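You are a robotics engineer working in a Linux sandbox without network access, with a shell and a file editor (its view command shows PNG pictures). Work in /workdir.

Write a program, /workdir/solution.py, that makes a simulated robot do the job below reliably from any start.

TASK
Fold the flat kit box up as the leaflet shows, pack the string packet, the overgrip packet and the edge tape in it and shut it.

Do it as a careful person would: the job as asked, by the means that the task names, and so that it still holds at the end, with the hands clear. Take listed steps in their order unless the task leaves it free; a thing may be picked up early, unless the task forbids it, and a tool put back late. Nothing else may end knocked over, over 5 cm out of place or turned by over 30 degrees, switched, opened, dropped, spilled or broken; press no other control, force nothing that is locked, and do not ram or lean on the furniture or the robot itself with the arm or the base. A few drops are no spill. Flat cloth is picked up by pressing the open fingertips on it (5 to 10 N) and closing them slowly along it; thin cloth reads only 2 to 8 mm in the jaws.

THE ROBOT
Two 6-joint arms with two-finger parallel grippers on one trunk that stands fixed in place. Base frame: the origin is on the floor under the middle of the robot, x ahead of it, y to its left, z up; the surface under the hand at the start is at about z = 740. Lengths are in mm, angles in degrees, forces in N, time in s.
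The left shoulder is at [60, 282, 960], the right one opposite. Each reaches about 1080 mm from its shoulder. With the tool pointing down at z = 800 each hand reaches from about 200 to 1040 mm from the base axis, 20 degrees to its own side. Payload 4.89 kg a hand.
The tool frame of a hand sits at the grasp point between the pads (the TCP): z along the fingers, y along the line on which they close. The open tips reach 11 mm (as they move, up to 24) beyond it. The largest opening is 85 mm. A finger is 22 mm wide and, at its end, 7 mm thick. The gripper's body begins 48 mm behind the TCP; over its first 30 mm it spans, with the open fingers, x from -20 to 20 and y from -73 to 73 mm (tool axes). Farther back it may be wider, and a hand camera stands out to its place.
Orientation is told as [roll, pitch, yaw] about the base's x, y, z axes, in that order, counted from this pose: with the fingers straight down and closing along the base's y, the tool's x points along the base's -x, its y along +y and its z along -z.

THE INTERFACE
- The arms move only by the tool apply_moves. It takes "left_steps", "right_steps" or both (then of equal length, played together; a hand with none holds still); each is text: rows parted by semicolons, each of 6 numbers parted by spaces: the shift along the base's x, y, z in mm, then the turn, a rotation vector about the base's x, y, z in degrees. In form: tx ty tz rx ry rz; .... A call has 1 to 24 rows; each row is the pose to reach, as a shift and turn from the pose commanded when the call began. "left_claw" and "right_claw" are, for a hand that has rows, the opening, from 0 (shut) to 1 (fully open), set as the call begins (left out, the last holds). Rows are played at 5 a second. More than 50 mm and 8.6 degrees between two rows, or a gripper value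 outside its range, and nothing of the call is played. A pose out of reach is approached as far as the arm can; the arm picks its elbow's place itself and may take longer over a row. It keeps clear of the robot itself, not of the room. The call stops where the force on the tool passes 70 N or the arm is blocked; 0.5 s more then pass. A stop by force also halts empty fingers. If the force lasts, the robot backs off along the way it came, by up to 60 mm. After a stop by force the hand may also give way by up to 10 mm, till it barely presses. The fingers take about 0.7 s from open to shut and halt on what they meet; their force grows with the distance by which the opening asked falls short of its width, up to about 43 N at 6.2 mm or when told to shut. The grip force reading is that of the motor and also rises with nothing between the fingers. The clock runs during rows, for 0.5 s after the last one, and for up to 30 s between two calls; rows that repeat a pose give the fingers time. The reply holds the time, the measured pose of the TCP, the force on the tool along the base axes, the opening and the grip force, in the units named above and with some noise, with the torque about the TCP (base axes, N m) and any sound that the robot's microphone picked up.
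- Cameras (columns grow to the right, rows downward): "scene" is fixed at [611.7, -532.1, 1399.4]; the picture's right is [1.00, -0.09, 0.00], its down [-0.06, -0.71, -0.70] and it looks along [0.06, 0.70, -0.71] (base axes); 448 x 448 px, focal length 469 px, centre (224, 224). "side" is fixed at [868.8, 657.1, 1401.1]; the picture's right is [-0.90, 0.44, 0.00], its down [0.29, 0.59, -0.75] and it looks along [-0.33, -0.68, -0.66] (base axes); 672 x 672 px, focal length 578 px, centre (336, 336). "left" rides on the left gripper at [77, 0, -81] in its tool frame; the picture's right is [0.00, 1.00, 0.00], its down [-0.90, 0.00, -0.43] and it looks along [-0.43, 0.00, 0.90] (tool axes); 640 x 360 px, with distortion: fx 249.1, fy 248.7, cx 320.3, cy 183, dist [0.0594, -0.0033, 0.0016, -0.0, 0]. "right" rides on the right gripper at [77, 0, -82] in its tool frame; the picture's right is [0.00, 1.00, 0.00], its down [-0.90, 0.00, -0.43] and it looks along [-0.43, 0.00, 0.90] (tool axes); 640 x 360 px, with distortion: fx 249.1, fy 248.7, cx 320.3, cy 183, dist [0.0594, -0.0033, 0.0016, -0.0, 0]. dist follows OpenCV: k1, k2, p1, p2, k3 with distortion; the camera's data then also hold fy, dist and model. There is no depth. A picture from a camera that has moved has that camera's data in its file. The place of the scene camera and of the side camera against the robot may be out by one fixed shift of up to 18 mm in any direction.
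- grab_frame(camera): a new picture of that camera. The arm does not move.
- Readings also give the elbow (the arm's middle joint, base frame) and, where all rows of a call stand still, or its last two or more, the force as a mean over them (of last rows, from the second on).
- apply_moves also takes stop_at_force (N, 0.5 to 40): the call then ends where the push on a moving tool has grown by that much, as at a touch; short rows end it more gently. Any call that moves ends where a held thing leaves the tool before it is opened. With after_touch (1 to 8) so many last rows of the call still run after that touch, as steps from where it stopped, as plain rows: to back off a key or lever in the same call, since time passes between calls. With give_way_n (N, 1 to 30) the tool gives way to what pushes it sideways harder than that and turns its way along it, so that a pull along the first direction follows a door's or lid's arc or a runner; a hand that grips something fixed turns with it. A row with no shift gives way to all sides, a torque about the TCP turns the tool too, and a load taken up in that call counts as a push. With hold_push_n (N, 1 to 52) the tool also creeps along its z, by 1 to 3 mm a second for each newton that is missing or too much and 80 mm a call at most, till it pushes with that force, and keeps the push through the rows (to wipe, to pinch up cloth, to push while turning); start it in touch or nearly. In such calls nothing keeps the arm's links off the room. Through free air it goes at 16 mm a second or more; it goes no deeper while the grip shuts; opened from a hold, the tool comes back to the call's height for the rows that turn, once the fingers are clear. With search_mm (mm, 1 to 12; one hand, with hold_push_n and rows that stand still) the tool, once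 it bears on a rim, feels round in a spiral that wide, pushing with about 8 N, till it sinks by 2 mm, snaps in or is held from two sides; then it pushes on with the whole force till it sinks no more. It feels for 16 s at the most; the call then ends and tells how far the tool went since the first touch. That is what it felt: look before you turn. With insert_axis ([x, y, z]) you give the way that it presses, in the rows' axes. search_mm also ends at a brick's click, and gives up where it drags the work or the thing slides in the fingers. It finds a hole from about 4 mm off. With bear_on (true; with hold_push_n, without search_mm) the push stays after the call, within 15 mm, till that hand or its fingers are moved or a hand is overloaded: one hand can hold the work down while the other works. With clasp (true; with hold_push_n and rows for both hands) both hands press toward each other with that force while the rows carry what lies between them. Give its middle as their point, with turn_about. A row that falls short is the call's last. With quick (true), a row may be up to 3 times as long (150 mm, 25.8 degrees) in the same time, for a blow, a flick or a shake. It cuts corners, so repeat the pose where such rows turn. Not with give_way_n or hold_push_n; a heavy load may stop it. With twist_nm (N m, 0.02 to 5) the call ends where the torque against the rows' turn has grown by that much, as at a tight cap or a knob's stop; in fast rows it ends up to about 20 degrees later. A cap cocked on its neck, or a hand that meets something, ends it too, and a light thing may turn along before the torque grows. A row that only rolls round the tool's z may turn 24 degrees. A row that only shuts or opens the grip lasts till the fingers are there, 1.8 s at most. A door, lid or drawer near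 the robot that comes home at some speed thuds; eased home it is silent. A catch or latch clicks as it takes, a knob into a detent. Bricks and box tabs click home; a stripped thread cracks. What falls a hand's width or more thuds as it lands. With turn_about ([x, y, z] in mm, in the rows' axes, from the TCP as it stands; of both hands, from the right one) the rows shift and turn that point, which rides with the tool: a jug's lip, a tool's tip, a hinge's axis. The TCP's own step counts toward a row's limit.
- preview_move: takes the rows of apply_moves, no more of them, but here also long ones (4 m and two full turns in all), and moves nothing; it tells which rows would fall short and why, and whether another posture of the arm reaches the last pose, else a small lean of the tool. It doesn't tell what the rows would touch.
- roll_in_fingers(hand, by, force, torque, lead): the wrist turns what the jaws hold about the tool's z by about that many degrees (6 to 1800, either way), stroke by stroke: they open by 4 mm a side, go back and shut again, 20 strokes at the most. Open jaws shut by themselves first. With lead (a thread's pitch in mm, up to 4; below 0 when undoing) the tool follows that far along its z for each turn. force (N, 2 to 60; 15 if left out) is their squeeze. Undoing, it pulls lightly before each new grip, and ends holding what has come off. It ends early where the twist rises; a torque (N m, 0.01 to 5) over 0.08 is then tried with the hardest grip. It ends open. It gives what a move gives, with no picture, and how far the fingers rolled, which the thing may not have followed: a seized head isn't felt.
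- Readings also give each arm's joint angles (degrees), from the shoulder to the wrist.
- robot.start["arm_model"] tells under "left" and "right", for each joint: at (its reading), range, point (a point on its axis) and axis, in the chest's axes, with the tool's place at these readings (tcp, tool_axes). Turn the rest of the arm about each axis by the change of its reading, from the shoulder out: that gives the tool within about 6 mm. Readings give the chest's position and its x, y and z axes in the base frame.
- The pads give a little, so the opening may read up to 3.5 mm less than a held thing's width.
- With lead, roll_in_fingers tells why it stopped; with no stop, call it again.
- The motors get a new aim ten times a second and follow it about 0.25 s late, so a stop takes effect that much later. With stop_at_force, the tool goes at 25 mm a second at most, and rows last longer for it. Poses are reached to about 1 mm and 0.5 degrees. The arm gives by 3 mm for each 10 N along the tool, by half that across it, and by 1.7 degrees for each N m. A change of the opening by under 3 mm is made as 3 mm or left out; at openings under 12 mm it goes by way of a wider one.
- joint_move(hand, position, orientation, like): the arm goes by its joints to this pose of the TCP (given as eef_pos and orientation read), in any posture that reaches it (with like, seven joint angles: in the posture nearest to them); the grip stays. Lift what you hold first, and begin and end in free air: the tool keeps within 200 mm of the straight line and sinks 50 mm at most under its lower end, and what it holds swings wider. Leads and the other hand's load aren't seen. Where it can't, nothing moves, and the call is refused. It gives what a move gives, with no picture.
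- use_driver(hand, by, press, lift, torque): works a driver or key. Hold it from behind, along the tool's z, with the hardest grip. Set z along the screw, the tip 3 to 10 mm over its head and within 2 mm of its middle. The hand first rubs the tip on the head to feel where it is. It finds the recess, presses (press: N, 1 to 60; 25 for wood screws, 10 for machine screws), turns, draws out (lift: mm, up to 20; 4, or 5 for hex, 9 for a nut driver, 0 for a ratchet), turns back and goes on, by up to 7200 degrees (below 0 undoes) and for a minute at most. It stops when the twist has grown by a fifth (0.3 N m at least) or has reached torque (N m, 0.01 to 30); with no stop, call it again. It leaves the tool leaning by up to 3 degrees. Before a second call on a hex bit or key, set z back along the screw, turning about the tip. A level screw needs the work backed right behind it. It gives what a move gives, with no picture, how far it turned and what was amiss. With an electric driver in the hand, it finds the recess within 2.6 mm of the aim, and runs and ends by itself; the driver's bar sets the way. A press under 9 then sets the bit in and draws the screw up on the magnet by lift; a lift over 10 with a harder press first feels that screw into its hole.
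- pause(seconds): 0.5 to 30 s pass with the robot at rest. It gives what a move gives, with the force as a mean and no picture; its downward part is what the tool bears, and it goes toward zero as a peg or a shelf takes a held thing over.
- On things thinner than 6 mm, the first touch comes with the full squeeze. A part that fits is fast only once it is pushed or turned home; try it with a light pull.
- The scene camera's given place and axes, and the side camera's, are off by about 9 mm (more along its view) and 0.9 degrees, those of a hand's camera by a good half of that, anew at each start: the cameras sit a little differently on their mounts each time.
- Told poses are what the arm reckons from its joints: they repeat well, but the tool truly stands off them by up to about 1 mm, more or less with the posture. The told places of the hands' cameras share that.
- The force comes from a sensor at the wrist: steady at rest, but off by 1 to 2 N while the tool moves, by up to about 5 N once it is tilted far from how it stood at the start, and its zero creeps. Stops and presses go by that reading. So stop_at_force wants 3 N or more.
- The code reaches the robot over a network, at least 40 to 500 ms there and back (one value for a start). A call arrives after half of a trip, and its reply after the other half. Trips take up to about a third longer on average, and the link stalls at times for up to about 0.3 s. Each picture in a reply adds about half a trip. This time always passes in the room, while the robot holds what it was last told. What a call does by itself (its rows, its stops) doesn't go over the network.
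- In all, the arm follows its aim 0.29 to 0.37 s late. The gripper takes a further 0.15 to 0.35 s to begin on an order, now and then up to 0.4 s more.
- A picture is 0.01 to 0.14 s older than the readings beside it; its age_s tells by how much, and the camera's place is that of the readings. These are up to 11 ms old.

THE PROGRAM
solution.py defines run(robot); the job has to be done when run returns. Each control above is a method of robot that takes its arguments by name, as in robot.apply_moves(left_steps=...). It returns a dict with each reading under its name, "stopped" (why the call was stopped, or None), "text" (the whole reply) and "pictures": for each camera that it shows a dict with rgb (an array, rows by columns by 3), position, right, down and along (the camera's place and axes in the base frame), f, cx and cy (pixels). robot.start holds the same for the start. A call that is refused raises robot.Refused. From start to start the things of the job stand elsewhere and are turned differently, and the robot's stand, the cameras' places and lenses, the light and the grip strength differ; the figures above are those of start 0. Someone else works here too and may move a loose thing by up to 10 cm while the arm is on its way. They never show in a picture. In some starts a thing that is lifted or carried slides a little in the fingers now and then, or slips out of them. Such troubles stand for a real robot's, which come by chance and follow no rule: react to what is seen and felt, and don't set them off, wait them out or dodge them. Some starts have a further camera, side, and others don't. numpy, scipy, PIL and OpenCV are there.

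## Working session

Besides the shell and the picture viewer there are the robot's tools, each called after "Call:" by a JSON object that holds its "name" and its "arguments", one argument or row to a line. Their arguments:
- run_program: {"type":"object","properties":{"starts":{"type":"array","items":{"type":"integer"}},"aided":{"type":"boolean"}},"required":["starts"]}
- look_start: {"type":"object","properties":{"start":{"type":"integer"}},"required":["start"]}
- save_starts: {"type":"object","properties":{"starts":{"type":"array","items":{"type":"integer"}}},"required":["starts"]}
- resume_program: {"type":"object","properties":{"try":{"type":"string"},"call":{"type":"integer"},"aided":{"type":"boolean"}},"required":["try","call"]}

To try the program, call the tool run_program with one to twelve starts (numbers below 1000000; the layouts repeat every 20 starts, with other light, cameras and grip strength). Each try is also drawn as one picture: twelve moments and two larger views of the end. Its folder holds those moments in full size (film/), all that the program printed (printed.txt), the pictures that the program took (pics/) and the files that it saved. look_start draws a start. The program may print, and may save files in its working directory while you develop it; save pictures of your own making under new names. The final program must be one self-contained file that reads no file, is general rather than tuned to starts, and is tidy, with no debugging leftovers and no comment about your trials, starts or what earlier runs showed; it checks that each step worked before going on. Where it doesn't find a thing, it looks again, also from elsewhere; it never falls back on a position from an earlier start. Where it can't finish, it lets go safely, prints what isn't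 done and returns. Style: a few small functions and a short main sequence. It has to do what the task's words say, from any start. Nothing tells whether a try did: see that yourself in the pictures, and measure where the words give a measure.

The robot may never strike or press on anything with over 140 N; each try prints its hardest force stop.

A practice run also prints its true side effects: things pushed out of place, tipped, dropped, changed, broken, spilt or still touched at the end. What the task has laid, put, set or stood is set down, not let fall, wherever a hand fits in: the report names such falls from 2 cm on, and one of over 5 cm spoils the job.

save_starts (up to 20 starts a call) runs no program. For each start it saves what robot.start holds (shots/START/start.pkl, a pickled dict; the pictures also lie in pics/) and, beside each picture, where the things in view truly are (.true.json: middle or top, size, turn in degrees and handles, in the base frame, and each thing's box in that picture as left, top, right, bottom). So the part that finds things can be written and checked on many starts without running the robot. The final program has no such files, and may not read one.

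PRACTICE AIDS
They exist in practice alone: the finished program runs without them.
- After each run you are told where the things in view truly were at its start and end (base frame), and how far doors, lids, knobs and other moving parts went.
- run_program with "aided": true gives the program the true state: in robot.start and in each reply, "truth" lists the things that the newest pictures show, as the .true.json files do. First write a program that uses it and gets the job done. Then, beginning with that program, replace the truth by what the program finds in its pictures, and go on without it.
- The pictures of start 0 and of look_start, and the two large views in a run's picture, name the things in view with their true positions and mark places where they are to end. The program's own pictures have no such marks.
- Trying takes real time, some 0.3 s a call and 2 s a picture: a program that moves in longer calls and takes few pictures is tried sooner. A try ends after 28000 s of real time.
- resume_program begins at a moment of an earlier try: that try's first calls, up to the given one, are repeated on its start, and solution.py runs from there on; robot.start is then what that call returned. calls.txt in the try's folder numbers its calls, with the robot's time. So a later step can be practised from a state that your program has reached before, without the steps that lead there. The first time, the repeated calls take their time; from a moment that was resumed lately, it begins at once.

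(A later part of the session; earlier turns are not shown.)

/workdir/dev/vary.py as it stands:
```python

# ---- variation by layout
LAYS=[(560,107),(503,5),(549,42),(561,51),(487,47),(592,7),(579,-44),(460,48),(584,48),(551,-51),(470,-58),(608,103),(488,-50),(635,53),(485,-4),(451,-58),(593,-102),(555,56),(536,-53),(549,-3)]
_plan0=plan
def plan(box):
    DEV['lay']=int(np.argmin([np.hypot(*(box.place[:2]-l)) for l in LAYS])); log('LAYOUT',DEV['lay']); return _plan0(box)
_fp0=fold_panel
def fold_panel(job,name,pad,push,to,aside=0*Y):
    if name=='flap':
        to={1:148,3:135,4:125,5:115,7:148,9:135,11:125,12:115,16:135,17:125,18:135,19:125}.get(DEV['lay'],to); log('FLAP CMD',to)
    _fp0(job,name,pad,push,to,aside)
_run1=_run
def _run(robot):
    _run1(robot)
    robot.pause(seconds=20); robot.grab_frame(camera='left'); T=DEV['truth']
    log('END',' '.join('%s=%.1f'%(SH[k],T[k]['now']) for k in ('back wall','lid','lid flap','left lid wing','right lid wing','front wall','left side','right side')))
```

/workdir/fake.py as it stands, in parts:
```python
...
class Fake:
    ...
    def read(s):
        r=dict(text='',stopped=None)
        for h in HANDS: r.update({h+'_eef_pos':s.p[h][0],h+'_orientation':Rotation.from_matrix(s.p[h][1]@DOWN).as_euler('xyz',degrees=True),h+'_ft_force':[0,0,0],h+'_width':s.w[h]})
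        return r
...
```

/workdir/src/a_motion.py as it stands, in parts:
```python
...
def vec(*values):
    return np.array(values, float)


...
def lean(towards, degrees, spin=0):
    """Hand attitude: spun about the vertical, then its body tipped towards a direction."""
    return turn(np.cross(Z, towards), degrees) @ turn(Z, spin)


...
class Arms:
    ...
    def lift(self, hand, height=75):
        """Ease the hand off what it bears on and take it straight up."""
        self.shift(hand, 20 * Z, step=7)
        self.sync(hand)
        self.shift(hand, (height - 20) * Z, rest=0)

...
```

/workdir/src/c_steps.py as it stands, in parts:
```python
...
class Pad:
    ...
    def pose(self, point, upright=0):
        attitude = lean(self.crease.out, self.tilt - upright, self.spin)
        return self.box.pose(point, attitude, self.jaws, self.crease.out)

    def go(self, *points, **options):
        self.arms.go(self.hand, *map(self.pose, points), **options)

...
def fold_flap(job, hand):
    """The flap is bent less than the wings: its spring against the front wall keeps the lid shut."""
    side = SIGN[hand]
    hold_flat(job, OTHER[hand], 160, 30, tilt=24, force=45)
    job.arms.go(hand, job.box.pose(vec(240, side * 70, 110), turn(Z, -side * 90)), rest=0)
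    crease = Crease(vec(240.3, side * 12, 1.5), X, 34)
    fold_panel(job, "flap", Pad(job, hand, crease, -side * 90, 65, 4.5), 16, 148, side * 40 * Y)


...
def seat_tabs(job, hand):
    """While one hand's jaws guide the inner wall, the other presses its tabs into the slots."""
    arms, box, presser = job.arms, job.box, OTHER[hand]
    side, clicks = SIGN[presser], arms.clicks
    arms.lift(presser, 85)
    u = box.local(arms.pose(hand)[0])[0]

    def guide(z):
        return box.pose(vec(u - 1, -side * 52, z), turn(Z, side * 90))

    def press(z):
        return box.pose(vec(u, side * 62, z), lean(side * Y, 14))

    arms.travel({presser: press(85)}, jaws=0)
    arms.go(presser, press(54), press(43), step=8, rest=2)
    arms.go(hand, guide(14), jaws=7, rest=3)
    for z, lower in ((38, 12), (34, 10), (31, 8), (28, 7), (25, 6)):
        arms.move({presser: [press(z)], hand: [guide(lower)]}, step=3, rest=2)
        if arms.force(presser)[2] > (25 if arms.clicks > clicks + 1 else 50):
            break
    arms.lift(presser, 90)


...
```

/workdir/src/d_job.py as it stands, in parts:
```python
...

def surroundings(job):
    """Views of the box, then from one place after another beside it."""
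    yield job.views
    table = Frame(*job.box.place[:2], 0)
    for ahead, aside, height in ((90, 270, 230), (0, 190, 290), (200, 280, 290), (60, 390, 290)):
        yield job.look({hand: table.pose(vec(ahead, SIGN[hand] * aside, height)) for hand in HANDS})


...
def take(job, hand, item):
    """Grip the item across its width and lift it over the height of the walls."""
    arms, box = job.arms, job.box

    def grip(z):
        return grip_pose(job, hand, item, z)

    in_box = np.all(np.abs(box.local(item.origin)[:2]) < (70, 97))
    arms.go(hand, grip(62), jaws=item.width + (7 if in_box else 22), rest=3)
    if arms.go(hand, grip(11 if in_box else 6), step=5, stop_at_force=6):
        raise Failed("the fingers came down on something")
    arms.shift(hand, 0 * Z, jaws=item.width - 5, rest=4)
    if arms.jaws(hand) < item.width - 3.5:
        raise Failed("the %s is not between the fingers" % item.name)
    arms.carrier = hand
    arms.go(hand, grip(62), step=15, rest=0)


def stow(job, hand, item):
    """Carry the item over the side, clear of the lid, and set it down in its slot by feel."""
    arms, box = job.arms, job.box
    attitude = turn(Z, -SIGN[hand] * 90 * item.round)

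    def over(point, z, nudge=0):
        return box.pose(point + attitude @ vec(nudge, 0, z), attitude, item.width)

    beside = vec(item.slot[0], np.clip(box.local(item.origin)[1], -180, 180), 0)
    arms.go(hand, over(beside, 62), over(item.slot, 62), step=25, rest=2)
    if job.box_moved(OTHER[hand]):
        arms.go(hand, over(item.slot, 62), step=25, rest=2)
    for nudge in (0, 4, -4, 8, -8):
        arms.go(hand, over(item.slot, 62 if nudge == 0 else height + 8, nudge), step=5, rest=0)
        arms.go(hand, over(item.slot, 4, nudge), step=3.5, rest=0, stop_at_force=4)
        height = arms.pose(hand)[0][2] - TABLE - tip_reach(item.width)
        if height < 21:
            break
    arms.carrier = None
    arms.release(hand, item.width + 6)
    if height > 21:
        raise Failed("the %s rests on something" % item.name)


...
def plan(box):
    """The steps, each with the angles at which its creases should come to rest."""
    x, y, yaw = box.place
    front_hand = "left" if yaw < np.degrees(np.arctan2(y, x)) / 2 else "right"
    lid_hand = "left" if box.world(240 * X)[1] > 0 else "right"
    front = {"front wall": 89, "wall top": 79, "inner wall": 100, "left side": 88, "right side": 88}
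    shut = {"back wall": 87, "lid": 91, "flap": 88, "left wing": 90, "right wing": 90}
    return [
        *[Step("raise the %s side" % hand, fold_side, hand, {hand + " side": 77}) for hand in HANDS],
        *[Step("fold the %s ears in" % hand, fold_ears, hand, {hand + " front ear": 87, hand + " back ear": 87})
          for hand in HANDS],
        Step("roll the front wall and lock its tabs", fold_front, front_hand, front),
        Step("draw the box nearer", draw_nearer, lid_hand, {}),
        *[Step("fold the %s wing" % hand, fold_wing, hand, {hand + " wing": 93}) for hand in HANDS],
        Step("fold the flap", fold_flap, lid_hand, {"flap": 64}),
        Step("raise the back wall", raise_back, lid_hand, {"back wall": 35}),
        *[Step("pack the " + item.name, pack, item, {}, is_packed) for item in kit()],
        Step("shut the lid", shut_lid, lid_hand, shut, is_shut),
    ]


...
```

```bash
cd /workdir && python3 - <<'E'
s=open('src/d_job.py').read()
s=s.replace("grip(62)","grip(CARRY)").replace("over(beside, 62), over(item.slot, 62)","over(beside, CARRY), over(item.slot, CARRY)").replace("over(item.slot, 62)","over(item.slot, CARRY)").replace("62 if nudge","CARRY if nudge")
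s=s.replace("def surroundings(job):","CARRY = 66\n\n\ndef surroundings(job):")
s=s.replace('{"flap": 64}','{"flap": 65}')
open('src/d_job.py','w').write(s)
s=open('src/c_steps.py').read()
s=s.replace("16, 148, side","16, 135, side")
s=s.replace('''    def press(z):
        return box.pose(vec(u, side * 62, z), lean(side * Y, 14))
''','''    def press(z, inward=0):
        return box.pose(vec(u, side * 62, z), lean(X, inward) @ lean(side * Y, 14))
''')
s=s.replace('''            break
    arms.lift(presser, 90)''','''            break
    arms.go(presser, press(z - 2, inward=12), rest=3)
    arms.lift(presser, 90)''')
open('src/c_steps.py','w').write(s)
v=open('dev/vary.py').read()
v=v[:v.index('_fp0=')]+v[v.index('_run1='):]
v=v.replace("'front wall','left side'","'front wall','wall top','left side'")
open('dev/vary.py','w').write(v)
E
grep -n "CARRY" src/d_job.py; ./mk3 dev/hooks.py dev/vary.py
```

```text
3:CARRY = 66
44:    arms.go(hand, grip(CARRY), jaws=item.width + (7 if in_box else 22), rest=3)
51:    arms.go(hand, grip(CARRY), step=15, rest=0)
63:    arms.go(hand, over(beside, CARRY), over(item.slot, CARRY), step=25, rest=2)
65:        arms.go(hand, over(item.slot, CARRY), step=25, rest=2)
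67:        arms.go(hand, over(item.slot, CARRY if nudge == 0 else height + 8, nudge), step=5, rest=0)
```

Call:
{"name": "run_program", "arguments": {
  "starts": [40,42,46,48,50,53,54,55],
  "aided": true
}}

```text
start 40: the program ran to its end; ended at 642 s after 342 calls; force stops 0; side effects: none; picture: runs/034_start40/film.png
truly, at the start (base frame, mm): flat kit box middle [560.0, 107.0, 741.0], turned -99.0 degrees; string packet middle [609.0, 364.0, 748.0], turned -127.0 degrees; flat kit box inside top [562.0, 107.0, 743.0], turned -99.0 degrees; overgrip packet middle [600.0, -195.0, 749.0], turned -121.0 degrees; edge tape middle [686.0, -179.0, 749.0], turned -91.0 degrees; flat kit box left side middle [580.0, 224.0, 741.0], turned to 0.0 degrees (shut 90.0, open 0.0); flat kit box left back ear middle [669.0, 209.0, 741.0], turned to 0.0 degrees (shut 90.0, open 0.0); flat kit box left front ear middle [488.0, 239.0, 741.0], turned to -0.0 degrees (shut 90.0, open 0.0); flat kit box right side middle [541.0, -9.0, 741.0], turned to 0.0 degrees (shut 90.0, open 0.0); flat kit box left lid wing middle [755.0, 185.0, 741.0], turned to 0.0 degrees (shut 90.0, open 0.0); flat kit box right back ear middle [630.0, -24.0, 741.0], turned to 0.0 degrees (shut 90.0, open 0.0); flat kit box right front ear middle [450.0, 6.0, 741.0], turned to -0.0 degrees (shut 90.0, open 0.0); flat kit box back wall middle [650.0, 92.0, 741.0], turned to -0.0 degrees (shut 90.0, open 0.0); flat kit box right lid wing middle [719.0, -29.0, 741.0], turned to 0.0 degrees (shut 90.0, open 0.0)
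truly, at the end (base frame, mm): flat kit box middle [521.0, 114.0, 741.0], turned -99.0 degrees; flat kit box inside top [523.0, 114.0, 743.0], turned -99.0 degrees; overgrip packet middle [519.0, 58.0, 752.0], turned -99.0 degrees; edge tape middle [528.0, 110.0, 752.0], turned -90.0 degrees; flat kit box right lid wing middle [511.0, 23.0, 769.0], turned to 92.5 degrees (shut 90.0, open 0.0); flat kit box left lid wing middle [540.0, 203.0, 769.0], turned to 92.2 degrees (shut 90.0, open 0.0); flat kit box right back ear middle [575.0, 32.0, 763.0], turned to 89.3 degrees (shut 90.0, open 0.0); flat kit box left back ear middle [598.0, 175.0, 763.0], turned to 89.3 degrees (shut 90.0, open 0.0); flat kit box right side middle [506.0, 18.0, 763.0], turned to 89.4 degrees (shut 90.0, open 0.0); flat kit box left side middle [536.0, 209.0, 763.0], turned to 89.4 degrees (shut 90.0, open 0.0); flat kit box lid middle [528.0, 113.0, 785.0], turned to 92.8 degrees (shut 90.0, open 0.0); flat kit box back wall middle [591.0, 103.0, 763.0], turned to 87.0 degrees (shut 90.0, open 0.0); flat kit box right front ear middle [445.0, 55.0, 763.0], turned to 89.5 degrees (shut 90.0, open 0.0); flat kit box left front ear middle [467.0, 193.0, 763.0], turned to 89.5 degrees (shut 90.0, open 0.0); flat kit box wall top middle [456.0, 124.0, 785.0], turned to 88.6 degrees (shut 90.0, open 0.0); flat kit box lid flap middle [464.0, 123.0, 768.0], turned to 86.6 degrees (shut 90.0, open 0.0)
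truly, parts that move: flat kit box left side turns from 90 (shut) to 0 (open) degrees: 0 at the start, 0 to 144.5 on the way, 89.4 at the end; flat kit box left back ear turns from 90 (shut) to 0 (open) degrees: 0 at the start, -22.1 to 168.1 on the way, 89.3 at the end; flat kit box left front ear turns from 90 (shut) to 0 (open) degrees: -0 at the start, -22.2 to 167.4 on the way, 89.5 at the end; flat kit box right side turns from 90 (shut) to 0 (open) degrees: 0 at the start, 0 to 144.7 on the way, 89.4 at the end; flat kit box left lid wing turns from 90 (shut) to 0 (open) degrees: 0 at the start, 0 to 172 on the way, 92.2 at the end; flat kit box right back ear turns from 90 (shut) to 0 (open) degrees: 0 at the start, -22.6 to 167.9 on the way, 89.3 at the end; flat kit box right front ear turns from 90 (shut) to 0 (open) degrees: -0 at the start, -22.7 to 166.4 on the way, 89.5 at the end; flat kit box back wall turns from 90 (shut) to 0 (open) degrees: -0 at the start, -0.4 to 87 on the way, 87 at the end
The box is folded, packed and shut.

start 42: the program ran to its end; ended at 728 s after 344 calls; force stops 0; side effects: none; picture: runs/034_start42/film.png
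truly, at the start (base frame, mm): flat kit box middle [549.0, 42.0, 741.0], turned -101.0 degrees; string packet middle [505.0, 298.0, 748.0], turned -93.0 degrees; flat kit box inside top [551.0, 41.0, 743.0], turned -101.0 degrees; overgrip packet middle [500.0, -230.0, 749.0], turned -94.0 degrees; edge tape middle [667.0, -241.0, 749.0], turned -110.0 degrees; flat kit box left back ear middle [659.0, 141.0, 741.0], turned to 0.0 degrees (shut 90.0, open 0.0); flat kit box left side middle [571.0, 158.0, 741.0], turned to 0.0 degrees (shut 90.0, open 0.0); flat kit box left lid wing middle [745.0, 115.0, 741.0], turned to 0.0 degrees (shut 90.0, open 0.0); flat kit box left front ear middle [480.0, 175.0, 741.0], turned to -0.0 degrees (shut 90.0, open 0.0); flat kit box right back ear middle [616.0, -91.0, 741.0], turned to 0.0 degrees (shut 90.0, open 0.0); flat kit box back wall middle [638.0, 25.0, 741.0], turned to -0.0 degrees (shut 90.0, open 0.0); flat kit box right lid wing middle [705.0, -98.0, 741.0], turned to 0.0 degrees (shut 90.0, open 0.0); flat kit box right side middle [527.0, -75.0, 741.0], turned to 0.0 degrees (shut 90.0, open 0.0); flat kit box lid middle [722.0, 9.0, 741.0], turned to 0.0 degrees (shut 90.0, open 0.0); flat kit box front wall middle [460.0, 58.0, 741.0], turned to -0.0 degrees (shut 90.0, open 0.0); flat kit box wall top middle [435.0, 63.0, 741.0], turned to -0.0 degrees (shut 90.0, open 0.0)
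truly, at the end (base frame, mm): flat kit box middle [513.0, 48.0, 741.0], turned -101.0 degrees; string packet middle [530.0, 99.0, 751.0], turned -101.0 degrees; flat kit box inside top [515.0, 48.0, 743.0], turned -101.0 degrees; edge tape middle [519.0, 43.0, 752.0], turned -111.0 degrees; flat kit box right lid wing middle [501.0, -42.0, 767.0], turned to 93.8 degrees (shut 90.0, open 0.0); flat kit box left lid wing middle [535.0, 137.0, 767.0], turned to 93.6 degrees (shut 90.0, open 0.0); flat kit box right back ear middle [565.0, -35.0, 763.0], turned to 89.3 degrees (shut 90.0, open 0.0); flat kit box left back ear middle [592.0, 107.0, 763.0], turned to 89.3 degrees (shut 90.0, open 0.0); flat kit box right side middle [495.0, -47.0, 763.0], turned to 89.5 degrees (shut 90.0, open 0.0); flat kit box left side middle [532.0, 143.0, 763.0], turned to 89.5 degrees (shut 90.0, open 0.0); flat kit box lid middle [520.0, 47.0, 783.0], turned to 93.8 degrees (shut 90.0, open 0.0); flat kit box back wall middle [582.0, 35.0, 763.0], turned to 87.1 degrees (shut 90.0, open 0.0); flat kit box left front ear middle [462.0, 129.0, 763.0], turned to 89.5 degrees (shut 90.0, open 0.0); flat kit box wall top middle [449.0, 61.0, 785.0], turned to 90.5 degrees (shut 90.0, open 0.0); flat kit box lid flap middle [457.0, 59.0, 765.0], turned to 85.7 degrees (shut 90.0, open 0.0); flat kit box inner wall middle [452.0, 60.0, 763.0], turned to 88.6 degrees (shut 90.0, open 0.0)
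truly, parts that move: flat kit box left back ear turns from 90 (shut) to 0 (open) degrees: 0 at the start, -24 to 168.4 on the way, 89.3 at the end; flat kit box left side turns from 90 (shut) to 0 (open) degrees: 0 at the start, 0 to 145.2 on the way, 89.5 at the end; flat kit box left lid wing turns from 90 (shut) to 0 (open) degrees: 0 at the start, 0 to 172 on the way, 93.6 at the end; flat kit box left front ear turns from 90 (shut) to 0 (open) degrees: -0 at the start, -24 to 166.8 on the way, 89.5 at the end; flat kit box right back ear turns from 90 (shut) to 0 (open) degrees: 0 at the start, -23.5 to 168.9 on the way, 89.3 at the end; flat kit box back wall turns from 90 (shut) to 0 (open) degrees: -0 at the start, -0.3 to 87.1 on the way, 87.1 at the end; flat kit box right lid wing turns from 90 (shut) to 0 (open) degrees: 0 at the start, 0 to 172 on the way, 93.8 at the end; flat kit box right side turns from 90 (shut) to 0 (open) degrees: 0 at the start, 0 to 145 on the way, 89.5 at the end
The box is folded, packed and shut.

start 46: the program ran to its end; ended at 699 s after 345 calls; force stops 0; side effects: none; picture: runs/034_start46/film.png
truly, at the start (base frame, mm): flat kit box middle [579.0, -43.0, 741.0], turned -56.0 degrees; string packet middle [603.0, 250.0, 748.0], turned -91.0 degrees; flat kit box inside top [580.0, -42.0, 743.0], turned -56.0 degrees; overgrip packet middle [588.0, -313.0, 749.0], turned -103.0 degrees; edge tape middle [724.0, -344.0, 749.0], turned -86.0 degrees; flat kit box left back ear middle [588.0, 105.0, 741.0], turned to 0.0 degrees (shut 90.0, open 0.0); flat kit box left side middle [513.0, 55.0, 741.0], turned to 0.0 degrees (shut 90.0, open 0.0); flat kit box left lid wing middle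 [667.0, 146.0, 741.0], turned to 0.0 degrees (shut 90.0, open 0.0); flat kit box left front ear middle [436.0, 2.0, 741.0], turned to -0.0 degrees (shut 90.0, open 0.0); flat kit box back wall middle [654.0, 7.0, 741.0], turned to -0.0 degrees (shut 90.0, open 0.0); flat kit box lid middle [725.0, 55.0, 741.0], turned to 0.0 degrees (shut 90.0, open 0.0); flat kit box right front ear middle [568.0, -193.0, 741.0], turned to -0.0 degrees (shut 90.0, open 0.0); flat kit box right side middle [645.0, -141.0, 741.0], turned to 0.0 degrees (shut 90.0, open 0.0); flat kit box lid flap middle [792.0, 101.0, 741.0], turned to 0.0 degrees (shut 90.0, open 0.0); flat kit box front wall middle [504.0, -94.0, 741.0], turned to -0.0 degrees (shut 90.0, open 0.0); flat kit box wall top middle [483.0, -108.0, 741.0], turned to -0.0 degrees (shut 90.0, open 0.0)
truly, at the end (base frame, mm): flat kit box middle [545.0, -65.0, 741.0], turned -56.0 degrees; string packet middle [521.0, -18.0, 751.0], turned -56.0 degrees; flat kit box inside top [546.0, -64.0, 743.0], turned -56.0 degrees; overgrip packet middle [582.0, -107.0, 752.0], turned -57.0 degrees; edge tape middle [554.0, -63.0, 752.0], turned -86.0 degrees; flat kit box left lid wing middle [498.0, 13.0, 767.0], turned to 93.2 degrees (shut 90.0, open 0.0); flat kit box right lid wing middle [599.0, -138.0, 767.0], turned to 92.6 degrees (shut 90.0, open 0.0); flat kit box left back ear middle [559.0, 32.0, 763.0], turned to 89.3 degrees (shut 90.0, open 0.0); flat kit box right back ear middle [640.0, -89.0, 763.0], turned to 89.3 degrees (shut 90.0, open 0.0); flat kit box left side middle [491.0, 15.0, 763.0], turned to 89.5 degrees (shut 90.0, open 0.0); flat kit box right side middle [599.0, -146.0, 763.0], turned to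 89.5 degrees (shut 90.0, open 0.0); flat kit box lid middle [551.0, -61.0, 783.0], turned to 93.8 degrees (shut 90.0, open 0.0); flat kit box back wall middle [603.0, -26.0, 763.0], turned to 87.1 degrees (shut 90.0, open 0.0); flat kit box left front ear middle [451.0, -44.0, 763.0], turned to 89.5 degrees (shut 90.0, open 0.0); flat kit box right front ear middle [529.0, -160.0, 763.0], turned to 89.5 degrees (shut 90.0, open 0.0); flat kit box wall top middle [490.0, -102.0, 785.0], turned to 83.8 degrees (shut 90.0, open 0.0)
truly, parts that move: flat kit box left back ear turns from 90 (shut) to 0 (open) degrees: 0 at the start, -27.3 to 168.5 on the way, 89.3 at the end; flat kit box left side turns from 90 (shut) to 0 (open) degrees: 0 at the start, 0 to 146.4 on the way, 89.5 at the end; flat kit box left lid wing turns from 90 (shut) to 0 (open) degrees: 0 at the start, 0 to 172 on the way, 93.2 at the end; flat kit box left front ear turns from 90 (shut) to 0 (open) degrees: -0 at the start, -27.4 to 168.5 on the way, 89.5 at the end; flat kit box back wall turns from 90 (shut) to 0 (open) degrees: -0 at the start, -0.3 to 87.1 on the way, 87.1 at the end; flat kit box lid turns from 90 (shut) to 0 (open) degrees: 0 at the start, -0.1 to 93.9 on the way, 93.8 at the end; flat kit box right front ear turns from 90 (shut) to 0 (open) degrees: -0 at the start, -21.8 to 167 on the way, 89.5 at the end; flat kit box right side turns from 90 (shut) to 0 (open) degrees: 0 at the start, 0 to 144.4 on the way, 89.5 at the end
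The box is folded, packed and shut.

start 48: the program ran to its end; ended at 841 s after 354 calls; force stops 0; side effects: none; picture: runs/034_start48/film.png
truly, at the start (base frame, mm): flat kit box middle [584.0, 48.0, 741.0], turned -122.0 degrees; string packet middle [619.0, 302.0, 748.0], turned -58.0 degrees; flat kit box inside top [586.0, 47.0, 743.0], turned -122.0 degrees; overgrip packet middle [558.0, -191.0, 749.0], turned -107.0 degrees; edge tape middle [669.0, -249.0, 749.0], turned -119.0 degrees; flat kit box left front ear middle [567.0, 197.0, 741.0], turned to -0.0 degrees (shut 90.0, open 0.0); flat kit box left side middle [646.0, 149.0, 741.0], turned to 0.0 degrees (shut 90.0, open 0.0); flat kit box front wall middle [507.0, 96.0, 741.0], turned to -0.0 degrees (shut 90.0, open 0.0); flat kit box wall top middle [486.0, 109.0, 741.0], turned to -0.0 degrees (shut 90.0, open 0.0); flat kit box inner wall middle [465.0, 121.0, 741.0], turned to 0.0 degrees (shut 90.0, open 0.0); flat kit box left back ear middle [723.0, 101.0, 741.0], turned to 0.0 degrees (shut 90.0, open 0.0); flat kit box back wall middle [662.0, 0.0, 741.0], turned to -0.0 degrees (shut 90.0, open 0.0); flat kit box right back ear middle [599.0, -100.0, 741.0], turned to 0.0 degrees (shut 90.0, open 0.0); flat kit box right front ear middle [444.0, -4.0, 741.0], turned to -0.0 degrees (shut 90.0, open 0.0); flat kit box right side middle [522.0, -53.0, 741.0], turned to 0.0 degrees (shut 90.0, open 0.0); flat kit box right lid wing middle [680.0, -138.0, 741.0], turned to 0.0 degrees (shut 90.0, open 0.0)
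truly, at the end (base frame, mm): flat kit box middle [545.0, 68.0, 741.0], turned -123.0 degrees; string packet middle [578.0, 110.0, 751.0], turned -122.0 degrees; flat kit box inside top [546.0, 68.0, 743.0], turned -123.0 degrees; overgrip packet middle [520.0, 18.0, 752.0], turned -123.0 degrees; edge tape middle [549.0, 61.0, 752.0], turned -119.0 degrees; flat kit box left lid wing middle [597.0, 142.0, 768.0], turned to 94.9 degrees (shut 90.0, open 0.0); flat kit box right lid wing middle [500.0, -10.0, 768.0], turned to 94.7 degrees (shut 90.0, open 0.0); flat kit box right back ear middle [561.0, -28.0, 763.0], turned to 89.3 degrees (shut 90.0, open 0.0); flat kit box left back ear middle [639.0, 94.0, 763.0], turned to 89.3 degrees (shut 90.0, open 0.0); flat kit box left side middle [597.0, 150.0, 763.0], turned to 89.4 degrees (shut 90.0, open 0.0); flat kit box right side middle [493.0, -13.0, 763.0], turned to 89.4 degrees (shut 90.0, open 0.0); flat kit box lid middle [551.0, 65.0, 784.0], turned to 93.3 degrees (shut 90.0, open 0.0); flat kit box back wall middle [604.0, 31.0, 763.0], turned to 87.1 degrees (shut 90.0, open 0.0); flat kit box left front ear middle [527.0, 163.0, 763.0], turned to 89.5 degrees (shut 90.0, open 0.0); flat kit box right front ear middle [452.0, 45.0, 763.0], turned to 89.5 degrees (shut 90.0, open 0.0); flat kit box wall top middle [489.0, 104.0, 785.0], turned to 86.6 degrees (shut 90.0, open 0.0)
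truly, parts that move: flat kit box left front ear turns from 90 (shut) to 0 (open) degrees: -0 at the start, -21.5 to 170 on the way, 89.5 at the end; flat kit box left side turns from 90 (shut) to 0 (open) degrees: 0 at the start, 0 to 144.2 on the way, 89.4 at the end; flat kit box front wall turns from 90 (shut) to 0 (open) degrees: -0 at the start, -0.2 to 90.6 on the way, 89.3 at the end; flat kit box wall top turns from 90 (shut) to 0 (open) degrees: -0 at the start, -0 to 88.4 on the way, 86.6 at the end; flat kit box inner wall turns from 90 (shut) to 0 (open) degrees: 0 at the start, 0 to 133.2 on the way, 92.4 at the end; flat kit box left back ear turns from 90 (shut) to 0 (open) degrees: 0 at the start, -21.5 to 169.7 on the way, 89.3 at the end; flat kit box back wall turns from 90 (shut) to 0 (open) degrees: -0 at the start, -0.5 to 87.1 on the way, 87.1 at the end; flat kit box right back ear turns from 90 (shut) to 0 (open) degrees: 0 at the start, -21.6 to 168.8 on the way, 89.3 at the end
The box is folded, packed and shut.

start 50: the program ran to its end; ended at 745 s after 336 calls; force stops 0; side effects: none; picture: runs/034_start50/film.png
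truly, at the start (base frame, mm): flat kit box middle [470.0, -58.0, 741.0], turned -116.0 degrees; string packet middle [453.0, 223.0, 748.0], turned -118.0 degrees; flat kit box inside top [472.0, -58.0, 743.0], turned -116.0 degrees; overgrip packet middle [489.0, -340.0, 749.0], turned -69.0 degrees; edge tape middle [587.0, -335.0, 749.0], turned -75.0 degrees; flat kit box right lid wing middle [584.0, -233.0, 741.0], turned to 0.0 degrees (shut 90.0, open 0.0); flat kit box right back ear middle [500.0, -203.0, 741.0], turned to 0.0 degrees (shut 90.0, open 0.0); flat kit box left side middle [522.0, 49.0, 741.0], turned to 0.0 degrees (shut 90.0, open 0.0); flat kit box right side middle [419.0, -164.0, 741.0], turned to 0.0 degrees (shut 90.0, open 0.0); flat kit box left front ear middle [438.0, 89.0, 741.0], turned to -0.0 degrees (shut 90.0, open 0.0); flat kit box left back ear middle [603.0, 9.0, 741.0], turned to 0.0 degrees (shut 90.0, open 0.0); flat kit box lid middle [629.0, -134.0, 741.0], turned to 0.0 degrees (shut 90.0, open 0.0); flat kit box back wall middle [552.0, -97.0, 741.0], turned to -0.0 degrees (shut 90.0, open 0.0); flat kit box lid flap middle [702.0, -170.0, 741.0], turned to 0.0 degrees (shut 90.0, open 0.0); flat kit box left lid wing middle [678.0, -38.0, 741.0], turned to 0.0 degrees (shut 90.0, open 0.0); flat kit box front wall middle [388.0, -18.0, 741.0], turned to -0.0 degrees (shut 90.0, open 0.0)
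truly, at the end (base frame, mm): flat kit box middle [437.0, -43.0, 741.0], turned -117.0 degrees; string packet middle [464.0, 1.0, 751.0], turned -117.0 degrees; flat kit box inside top [438.0, -44.0, 743.0], turned -117.0 degrees; overgrip packet middle [417.0, -96.0, 752.0], turned -117.0 degrees; edge tape middle [445.0, -51.0, 752.0], turned -67.0 degrees; flat kit box left back ear middle [529.0, -9.0, 763.0], turned to 88.2 degrees (shut 90.0, open 0.0); flat kit box left lid wing middle [622.0, -35.0, 804.0], turned to 95.7 degrees (shut 90.0, open 0.0); flat kit box left side middle [480.0, 43.0, 763.0], turned to 89.0 degrees (shut 90.0, open 0.0); flat kit box right lid wing middle [540.0, -197.0, 804.0], turned to 95.1 degrees (shut 90.0, open 0.0); flat kit box right side middle [393.0, -130.0, 763.0], turned to 89.0 degrees (shut 90.0, open 0.0); flat kit box wall top middle [378.0, -14.0, 785.0], turned to 87.6 degrees (shut 90.0, open 0.0); flat kit box lid middle [585.0, -118.0, 788.0], turned to -1.0 degrees (shut 90.0, open 0.0); flat kit box back wall middle [516.0, -83.0, 751.0], turned to 26.3 degrees (shut 90.0, open 0.0); flat kit box right back ear middle [463.0, -138.0, 763.0], turned to 89.4 degrees (shut 90.0, open 0.0); flat kit box left front ear middle [409.0, 49.0, 763.0], turned to 89.5 degrees (shut 90.0, open 0.0); flat kit box lid flap middle [636.0, -144.0, 832.0], turned to 64.8 degrees (shut 90.0, open 0.0)
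truly, parts that move: flat kit box right lid wing turns from 90 (shut) to 0 (open) degrees: 0 at the start, 0 to 172 on the way, 95.1 at the end; flat kit box right back ear turns from 90 (shut) to 0 (open) degrees: 0 at the start, -24.5 to 170.3 on the way, 89.4 at the end; flat kit box left side turns from 90 (shut) to 0 (open) degrees: 0 at the start, 0 to 146.7 on the way, 89 at the end; flat kit box right side turns from 90 (shut) to 0 (open) degrees: 0 at the start, 0 to 145.5 on the way, 89 at the end; flat kit box left front ear turns from 90 (shut) to 0 (open) degrees: -0 at the start, -27.9 to 168.4 on the way, 89.5 at the end; flat kit box left back ear turns from 90 (shut) to 0 (open) degrees: 0 at the start, -27.9 to 167.8 on the way, 88.2 at the end; flat kit box lid turns from 90 (shut) to 0 (open) degrees: 0 at the start, -1 to 12.1 on the way, -1 at the end; flat kit box back wall turns from 90 (shut) to 0 (open) degrees: -0 at the start, -0.4 to 85 on the way, 26.3 at the end
Trouble with 'pack the edge tape': the edge tape is not between the fingers
Giving up: the box is lost from sight. Not done: pack the edge tape; shut the lid.

start 53: the program ran to its end; ended at 717 s after 357 calls; force stops 0; side effects: none; picture: runs/034_start53/film.png
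truly, at the start (base frame, mm): flat kit box middle [635.0, 53.0, 741.0], turned -90.0 degrees; string packet middle [612.0, 304.0, 748.0], turned -60.0 degrees; flat kit box inside top [636.0, 53.0, 743.0], turned -90.0 degrees; overgrip packet middle [596.0, -232.0, 749.0], turned -91.0 degrees; edge tape middle [757.0, -199.0, 749.0], turned -88.0 degrees; flat kit box left side middle [635.0, 171.0, 741.0], turned to 0.0 degrees (shut 90.0, open 0.0); flat kit box left front ear middle [542.0, 171.0, 741.0], turned to -0.0 degrees (shut 90.0, open 0.0); flat kit box left back ear middle [725.0, 171.0, 741.0], turned to 0.0 degrees (shut 90.0, open 0.0); flat kit box front wall middle [544.0, 53.0, 741.0], turned to -0.0 degrees (shut 90.0, open 0.0); flat kit box wall top middle [519.0, 53.0, 741.0], turned to -0.0 degrees (shut 90.0, open 0.0); flat kit box inner wall middle [495.0, 53.0, 741.0], turned to 0.0 degrees (shut 90.0, open 0.0); flat kit box back wall middle [725.0, 53.0, 741.0], turned to -0.0 degrees (shut 90.0, open 0.0); flat kit box left lid wing middle [814.0, 161.0, 741.0], turned to 0.0 degrees (shut 90.0, open 0.0); flat kit box right side middle [635.0, -65.0, 741.0], turned to 0.0 degrees (shut 90.0, open 0.0); flat kit box right back ear middle [725.0, -65.0, 741.0], turned to 0.0 degrees (shut 90.0, open 0.0); flat kit box lid middle [811.0, 53.0, 741.0], turned to 0.0 degrees (shut 90.0, open 0.0)
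truly, at the end (base frame, mm): flat kit box middle [597.0, 56.0, 741.0], turned -90.0 degrees; string packet middle [603.0, 109.0, 751.0], turned -89.0 degrees; flat kit box inside top [598.0, 56.0, 743.0], turned -90.0 degrees; overgrip packet middle [603.0, 1.0, 752.0], turned -90.0 degrees; edge tape middle [604.0, 52.0, 752.0], turned -88.0 degrees; flat kit box right lid wing middle [601.0, -35.0, 770.0], turned to 93.0 degrees (shut 90.0, open 0.0); flat kit box left lid wing middle [601.0, 147.0, 770.0], turned to 92.9 degrees (shut 90.0, open 0.0); flat kit box left back ear middle [663.0, 128.0, 763.0], turned to 89.3 degrees (shut 90.0, open 0.0); flat kit box right back ear middle [663.0, -17.0, 763.0], turned to 89.3 degrees (shut 90.0, open 0.0); flat kit box left side middle [597.0, 152.0, 763.0], turned to 89.4 degrees (shut 90.0, open 0.0); flat kit box right side middle [597.0, -41.0, 763.0], turned to 89.4 degrees (shut 90.0, open 0.0); flat kit box lid middle [604.0, 56.0, 786.0], turned to 91.9 degrees (shut 90.0, open 0.0); flat kit box back wall middle [667.0, 56.0, 763.0], turned to 87.0 degrees (shut 90.0, open 0.0); flat kit box right front ear middle [531.0, -14.0, 763.0], turned to 89.5 degrees (shut 90.0, open 0.0); flat kit box left front ear middle [531.0, 125.0, 763.0], turned to 89.5 degrees (shut 90.0, open 0.0); flat kit box wall top middle [531.0, 56.0, 785.0], turned to 87.3 degrees (shut 90.0, open 0.0)
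truly, parts that move: flat kit box left side turns from 90 (shut) to 0 (open) degrees: 0 at the start, 0 to 145.1 on the way, 89.4 at the end; flat kit box left front ear turns from 90 (shut) to 0 (open) degrees: -0 at the start, -23.6 to 168.2 on the way, 89.5 at the end; flat kit box left back ear turns from 90 (shut) to 0 (open) degrees: 0 at the start, -23.6 to 168.1 on the way, 89.3 at the end; flat kit box front wall turns from 90 (shut) to 0 (open) degrees: -0 at the start, -0.2 to 90.6 on the way, 89.3 at the end; flat kit box wall top turns from 90 (shut) to 0 (open) degrees: -0 at the start, -0 to 87.5 on the way, 87.3 at the end; flat kit box inner wall turns from 90 (shut) to 0 (open) degrees: 0 at the start, 0 to 126.3 on the way, 91.8 at the end; flat kit box back wall turns from 90 (shut) to 0 (open) degrees: -0 at the start, -0.3 to 87 on the way, 87 at the end; flat kit box left lid wing turns from 90 (shut) to 0 (open) degrees: 0 at the start, 0 to 172 on the way, 92.9 at the end
The box is folded, packed and shut.

start 54: the program ran to its end; ended at 678 s after 342 calls; force stops 0; side effects: none; picture: runs/034_start54/film.png
truly, at the start (base frame, mm): flat kit box middle [485.0, -4.0, 741.0], turned -92.0 degrees; string packet middle [487.0, 270.0, 748.0], turned -93.0 degrees; flat kit box inside top [486.0, -4.0, 743.0], turned -92.0 degrees; overgrip packet middle [455.0, -252.0, 749.0], turned -102.0 degrees; edge tape middle [598.0, -251.0, 749.0], turned -107.0 degrees; flat kit box left back ear middle [579.0, 111.0, 741.0], turned to 0.0 degrees (shut 90.0, open 0.0); flat kit box left side middle [489.0, 114.0, 741.0], turned to 0.0 degrees (shut 90.0, open 0.0); flat kit box right back ear middle [571.0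, -125.0, 741.0], turned to 0.0 degrees (shut 90.0, open 0.0); flat kit box left lid wing middle [667.0, 98.0, 741.0], turned to 0.0 degrees (shut 90.0, open 0.0); flat kit box right side middle [481.0, -122.0, 741.0], turned to 0.0 degrees (shut 90.0, open 0.0); flat kit box left front ear middle [396.0, 117.0, 741.0], turned to -0.0 degrees (shut 90.0, open 0.0); flat kit box right lid wing middle [660.0, -118.0, 741.0], turned to 0.0 degrees (shut 90.0, open 0.0); flat kit box right front ear middle [388.0, -119.0, 741.0], turned to -0.0 degrees (shut 90.0, open 0.0); flat kit box back wall middle [576.0, -7.0, 741.0], turned to -0.0 degrees (shut 90.0, open 0.0); flat kit box lid middle [661.0, -10.0, 741.0], turned to 0.0 degrees (shut 90.0, open 0.0); flat kit box front wall middle [394.0, -1.0, 741.0], turned to -0.0 degrees (shut 90.0, open 0.0)
truly, at the end (base frame, mm): flat kit box middle [442.0, -3.0, 741.0], turned -93.0 degrees; string packet middle [451.0, 50.0, 751.0], turned -93.0 degrees; flat kit box inside top [444.0, -3.0, 743.0], turned -93.0 degrees; overgrip packet middle [445.0, -59.0, 752.0], turned -93.0 degrees; edge tape middle [449.0, -8.0, 752.0], turned -107.0 degrees; flat kit box right lid wing middle [442.0, -94.0, 768.0], turned to 93.3 degrees (shut 90.0, open 0.0); flat kit box left lid wing middle [451.0, 87.0, 768.0], turned to 93.5 degrees (shut 90.0, open 0.0); flat kit box left back ear middle [511.0, 66.0, 763.0], turned to 89.3 degrees (shut 90.0, open 0.0); flat kit box right side middle [438.0, -100.0, 763.0], turned to 89.4 degrees (shut 90.0, open 0.0); flat kit box left side middle [447.0, 93.0, 763.0], turned to 89.4 degrees (shut 90.0, open 0.0); flat kit box lid middle [449.0, -4.0, 784.0], turned to 93.0 degrees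 (shut 90.0, open 0.0); flat kit box back wall middle [512.0, -6.0, 763.0], turned to 87.1 degrees (shut 90.0, open 0.0); flat kit box left front ear middle [379.0, 69.0, 763.0], turned to 89.5 degrees (shut 90.0, open 0.0); flat kit box wall top middle [376.0, 0.0, 785.0], turned to 84.9 degrees (shut 90.0, open 0.0); flat kit box lid flap middle [384.0, -1.0, 767.0], turned to 86.4 degrees (shut 90.0, open 0.0); flat kit box inner wall middle [380.0, 0.0, 764.0], turned to 94.1 degrees (shut 90.0, open 0.0)
truly, parts that move: flat kit box left back ear turns from 90 (shut) to 0 (open) degrees: 0 at the start, -27.7 to 167.9 on the way, 89.3 at the end; flat kit box left side turns from 90 (shut) to 0 (open) degrees: 0 at the start, 0 to 146.5 on the way, 89.4 at the end; flat kit box right back ear turns from 90 (shut) to 0 (open) degrees: 0 at the start, -23.4 to 169.5 on the way, 89.3 at the end; flat kit box left lid wing turns from 90 (shut) to 0 (open) degrees: 0 at the start, 0 to 172 on the way, 93.5 at the end; flat kit box right side turns from 90 (shut) to 0 (open) degrees: 0 at the start, 0 to 145 on the way, 89.4 at the end; flat kit box left front ear turns from 90 (shut) to 0 (open) degrees: -0 at the start, -27.7 to 167.3 on the way, 89.5 at the end; flat kit box right lid wing turns from 90 (shut) to 0 (open) degrees: 0 at the start, 0 to 172 on the way, 93.3 at the end; flat kit box right front ear turns from 90 (shut) to 0 (open) degrees: -0 at the start, -23.4 to 168.8 on the way, 89.5 at the end
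The box is folded, packed and shut.

start 55: the program ran to its end; ended at 647 s after 345 calls; force stops 0; side effects: none; picture: runs/034_start55/film.png
truly, at the start (base frame, mm): flat kit box middle [451.0, -58.0, 741.0], turned -101.0 degrees; string packet middle [497.0, 189.0, 748.0], turned -129.0 degrees; flat kit box inside top [453.0, -58.0, 743.0], turned -101.0 degrees; overgrip packet middle [494.0, -321.0, 749.0], turned -65.0 degrees; edge tape middle [605.0, -290.0, 749.0], turned -86.0 degrees; flat kit box right back ear middle [518.0, -190.0, 741.0], turned to 0.0 degrees (shut 90.0, open 0.0); flat kit box right side middle [430.0, -174.0, 741.0], turned to 0.0 degrees (shut 90.0, open 0.0); flat kit box left back ear middle [562.0, 42.0, 741.0], turned to 0.0 degrees (shut 90.0, open 0.0); flat kit box left side middle [473.0, 59.0, 741.0], turned to 0.0 degrees (shut 90.0, open 0.0); flat kit box right lid wing middle [607.0, -197.0, 741.0], turned to 0.0 degrees (shut 90.0, open 0.0); flat kit box left lid wing middle [647.0, 16.0, 741.0], turned to 0.0 degrees (shut 90.0, open 0.0); flat kit box left front ear middle [382.0, 75.0, 741.0], turned to -0.0 degrees (shut 90.0, open 0.0); flat kit box right front ear middle [338.0, -157.0, 741.0], turned to -0.0 degrees (shut 90.0, open 0.0); flat kit box back wall middle [541.0, -74.0, 741.0], turned to -0.0 degrees (shut 90.0, open 0.0); flat kit box lid middle [625.0, -90.0, 741.0], turned to -0.0 degrees (shut 90.0, open 0.0); flat kit box front wall middle [362.0, -41.0, 741.0], turned to -0.0 degrees (shut 90.0, open 0.0)
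truly, at the end (base frame, mm): flat kit box middle [407.0, -51.0, 741.0], turned -100.0 degrees; string packet middle [422.0, -1.0, 751.0], turned -100.0 degrees; flat kit box inside top [409.0, -52.0, 743.0], turned -100.0 degrees; overgrip packet middle [402.0, -108.0, 752.0], turned -99.0 degrees; edge tape middle [413.0, -57.0, 752.0], turned -85.0 degrees; flat kit box left lid wing middle [428.0, 38.0, 769.0], turned to 92.2 degrees (shut 90.0, open 0.0); flat kit box right lid wing middle [396.0, -142.0, 769.0], turned to 92.4 degrees (shut 90.0, open 0.0); flat kit box right back ear middle [460.0, -134.0, 763.0], turned to 89.3 degrees (shut 90.0, open 0.0); flat kit box left back ear middle [485.0, 8.0, 763.0], turned to 89.3 degrees (shut 90.0, open 0.0); flat kit box left side middle [424.0, 44.0, 763.0], turned to 89.4 degrees (shut 90.0, open 0.0); flat kit box right side middle [391.0, -147.0, 763.0], turned to 89.4 degrees (shut 90.0, open 0.0); flat kit box lid middle [415.0, -53.0, 785.0], turned to 92.7 degrees (shut 90.0, open 0.0); flat kit box back wall middle [477.0, -64.0, 763.0], turned to 87.0 degrees (shut 90.0, open 0.0); flat kit box left front ear middle [355.0, 29.0, 763.0], turned to 89.5 degrees (shut 90.0, open 0.0); flat kit box right front ear middle [330.0, -108.0, 763.0], turned to 89.5 degrees (shut 90.0, open 0.0); flat kit box wall top middle [342.0, -40.0, 785.0], turned to 89.2 degrees (shut 90.0, open 0.0)
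truly, parts that move: flat kit box right back ear turns from 90 (shut) to 0 (open) degrees: 0 at the start, -23.7 to 167.6 on the way, 89.3 at the end; flat kit box right side turns from 90 (shut) to 0 (open) degrees: 0 at the start, 0 to 145.1 on the way, 89.4 at the end; flat kit box left back ear turns from 90 (shut) to 0 (open) degrees: 0 at the start, -21.7 to 167.8 on the way, 89.3 at the end; flat kit box left side turns from 90 (shut) to 0 (open) degrees: 0 at the start, 0 to 144.4 on the way, 89.4 at the end; flat kit box right lid wing turns from 90 (shut) to 0 (open) degrees: 0 at the start, 0 to 172 on the way, 92.4 at the end; flat kit box left lid wing turns from 90 (shut) to 0 (open) degrees: 0 at the start, 0 to 172 on the way, 92.2 at the end; flat kit box left front ear turns from 90 (shut) to 0 (open) degrees: -0 at the start, -21.8 to 167.4 on the way, 89.5 at the end; flat kit box right front ear turns from 90 (shut) to 0 (open) degrees: -0 at the start, -23.7 to 167 on the way, 89.5 at the end
The box is folded, packed and shut.
```

```bash
cd /workdir; ./sec 034_start50 "pack edge" 175 | cut -c1-175; grep -h "^END" runs/034*/log.txt
```

```text
===== pack edge tape
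   SPOT edge tape False
surroundings t646 l(-45.0 281.5 243.1) F(-0.1 0.5 0.0) w85 r(204.8 -197.9 243.1) F(-0.6 0.3 -0.1) w85 | 
   SPOT edge tape True [-1.8  0.1] -14.9 z 749.0 local [ 266.5 -189.8]
find_item t651 r(266.4 -190.2 199.7) F(0.1 0.6 -0.5) w85 l(50.2 109.5 189.7) F(-0.1 -0.7 0.4) w85 | 
find_item t653 r(266.3 -189.3 104.7) F(0.0 0.0 -0.1) w85 | 
   SPOT edge tape True [-0.7  0.7] 50.5 z 749.0 local [ 267.2 -188.6]
take t655 r(267.1 -189.5 71.4) F(0.4 0.1 -0.1) w73 | 
take t659 r(267.3 -189.0 11.4) F(-0.4 0.3 0.0) w73 | edg(208.6 -121.9 9.0)y47
take t662 r(267.3 -189.1 5.3) F(-0.1 0.2 0.3) w46 | 
PRINT Trouble with 'pack the edge tape': the edge tape is not between the fingers
let_go t664 r(267.3 -189.0 7.1) F(-0.1 -0.0 0.1) w56 | 
lift t665 r(267.2 -189.2 27.0) F(0.5 0.5 -1.3) w56 | 
lift t667 r(267.4 -189.1 190.5) F(-0.0 -0.6 -0.5) w56 | 
survey t670 l(50.1 109.9 190.7) F(-0.2 -1.0 0.6) w85 r(49.3 -109.9 190.0) F(-0.3 -1.4 -0.7) w85 | 
SURVEY t670 [435.5 -44.  -27.4] err [-0.8 -1.6] -0.5 m 0.75 
   SPOT edge tape True [-3.3  0. ] 65.4 z 749.0 local [ 205.8 -123.2]
find_item t674 r(206.8 -123.6 199.9) F(-0.1 -0.6 -0.6) w85 l(50.3 110.4 189.7) F(0.2 -0.9 0.3) w85 | 
find_item t676 r(205.2 -122.5 104.2) F(-0.5 -0.1 0.3) w85 | 
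   SPOT edge tape True [-0.9  1.6] -75.9 z 749.0 local [ 207.2 -120.7]
take t678 r(207.4 -121.3 72.0) F(0.3 0.4 0.1) w73 | 
take t682 r(208.2 -120.9 11.1) F(0.6 -0.0 -0.9) w73 | BW=26 LID=-1
take t685 r(208.1 -120.9 5.4) F(0.6 -0.1 -0.6) w50 | 
take t686 r(207.5 -121.1 66.5) F(-0.3 -0.3 -0.5) w50 | edg(207.8 -122.1 70.0)y47
stow t690 r(8.5 -3.3 65.7) F(0.0 -0.4 -0.4) w50 | edg(9.0 -3.2 69.0)y47
stow t693 r(8.4 -3.4 65.7) F(0.3 -0.3 -0.6) w50 | edg(9.1 -3.5 69.0)y47
stow t694 r(8.4 -3.4 65.7) F(0.2 -0.6 -0.8) w50 | 
stow t698 r(8.7 -3.1 8.6) F(-0.2 -0.2 0.9) w50 | edg(9.1 -3.5 12.0)y47
stow t700 r(8.7 -3.1 10.2) F(-0.3 -0.6 0.6) w57 | 
stow t702 r(8.3 -3.6 80.0) F(0.3 -0.1 -1.0) w57 | 
survey t704 l(50.1 109.9 189.7) F(-0.2 -1.0 0.2) w85 r(49.4 -110.1 189.7) F(-1.4 -1.1 -1.0) w85 | 
survey t710 l(49.8 110.0 190.3) F(0.1 -0.8 0.1) w85 r(50.5 -109.9 190.0) F(-0.9 -1.2 -0.5) w85 | 
survey t714 l(49.9 109.7 189.7) F(0.1 -1.0 0.3) w85 r(49.8 -110.3 189.7) F(0.0 -1.8 -0.4) w85 | 
survey t720 l(50.1 110.6 190.1) F(0.0 -0.9 0.3) w85 r(50.0 -109.8 189.7) F(-0.4 -0.7 -1.0) w85 | 
SURVEY t720 [466.6 -95.2 -27.4] err [ 50.3 -32.7] -0.5 m 0.01 
PRINT Giving up: the box is lost from sight. Not done: pack the edge tape; shut the lid.
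END BW=26.3 LID=-1.0 FL=64.8 LW=95.7 RW=95.1 FW=89.3 WT=87.6 LS=89.0 RS=89.0
END BW=87.0 LID=92.8 FL=86.6 LW=92.2 RW=92.5 FW=89.3 WT=88.6 LS=89.4 RS=89.4
END BW=87.1 LID=93.8 FL=85.7 LW=93.6 RW=93.8 FW=89.3 WT=90.5 LS=89.5 RS=89.5
END BW=87.1 LID=93.8 FL=85.7 LW=93.2 RW=92.6 FW=89.3 WT=83.8 LS=89.5 RS=89.5
END BW=87.1 LID=93.3 FL=86.1 LW=94.9 RW=94.7 FW=89.3 WT=86.6 LS=89.4 RS=89.4
END BW=26.3 LID=-1.0 FL=64.8 LW=95.7 RW=95.1 FW=89.3 WT=87.6 LS=89.0 RS=89.0
END BW=87.0 LID=91.9 FL=87.3 LW=92.9 RW=93.0 FW=89.3 WT=87.3 LS=89.4 RS=89.4
END BW=87.1 LID=93.0 FL=86.4 LW=93.5 RW=93.3 FW=89.3 WT=84.9 LS=89.4 RS=89.4
END BW=87.0 LID=92.7 FL=86.7 LW=92.2 RW=92.4 FW=89.3 WT=89.2 LS=89.4 RS=89.4
```

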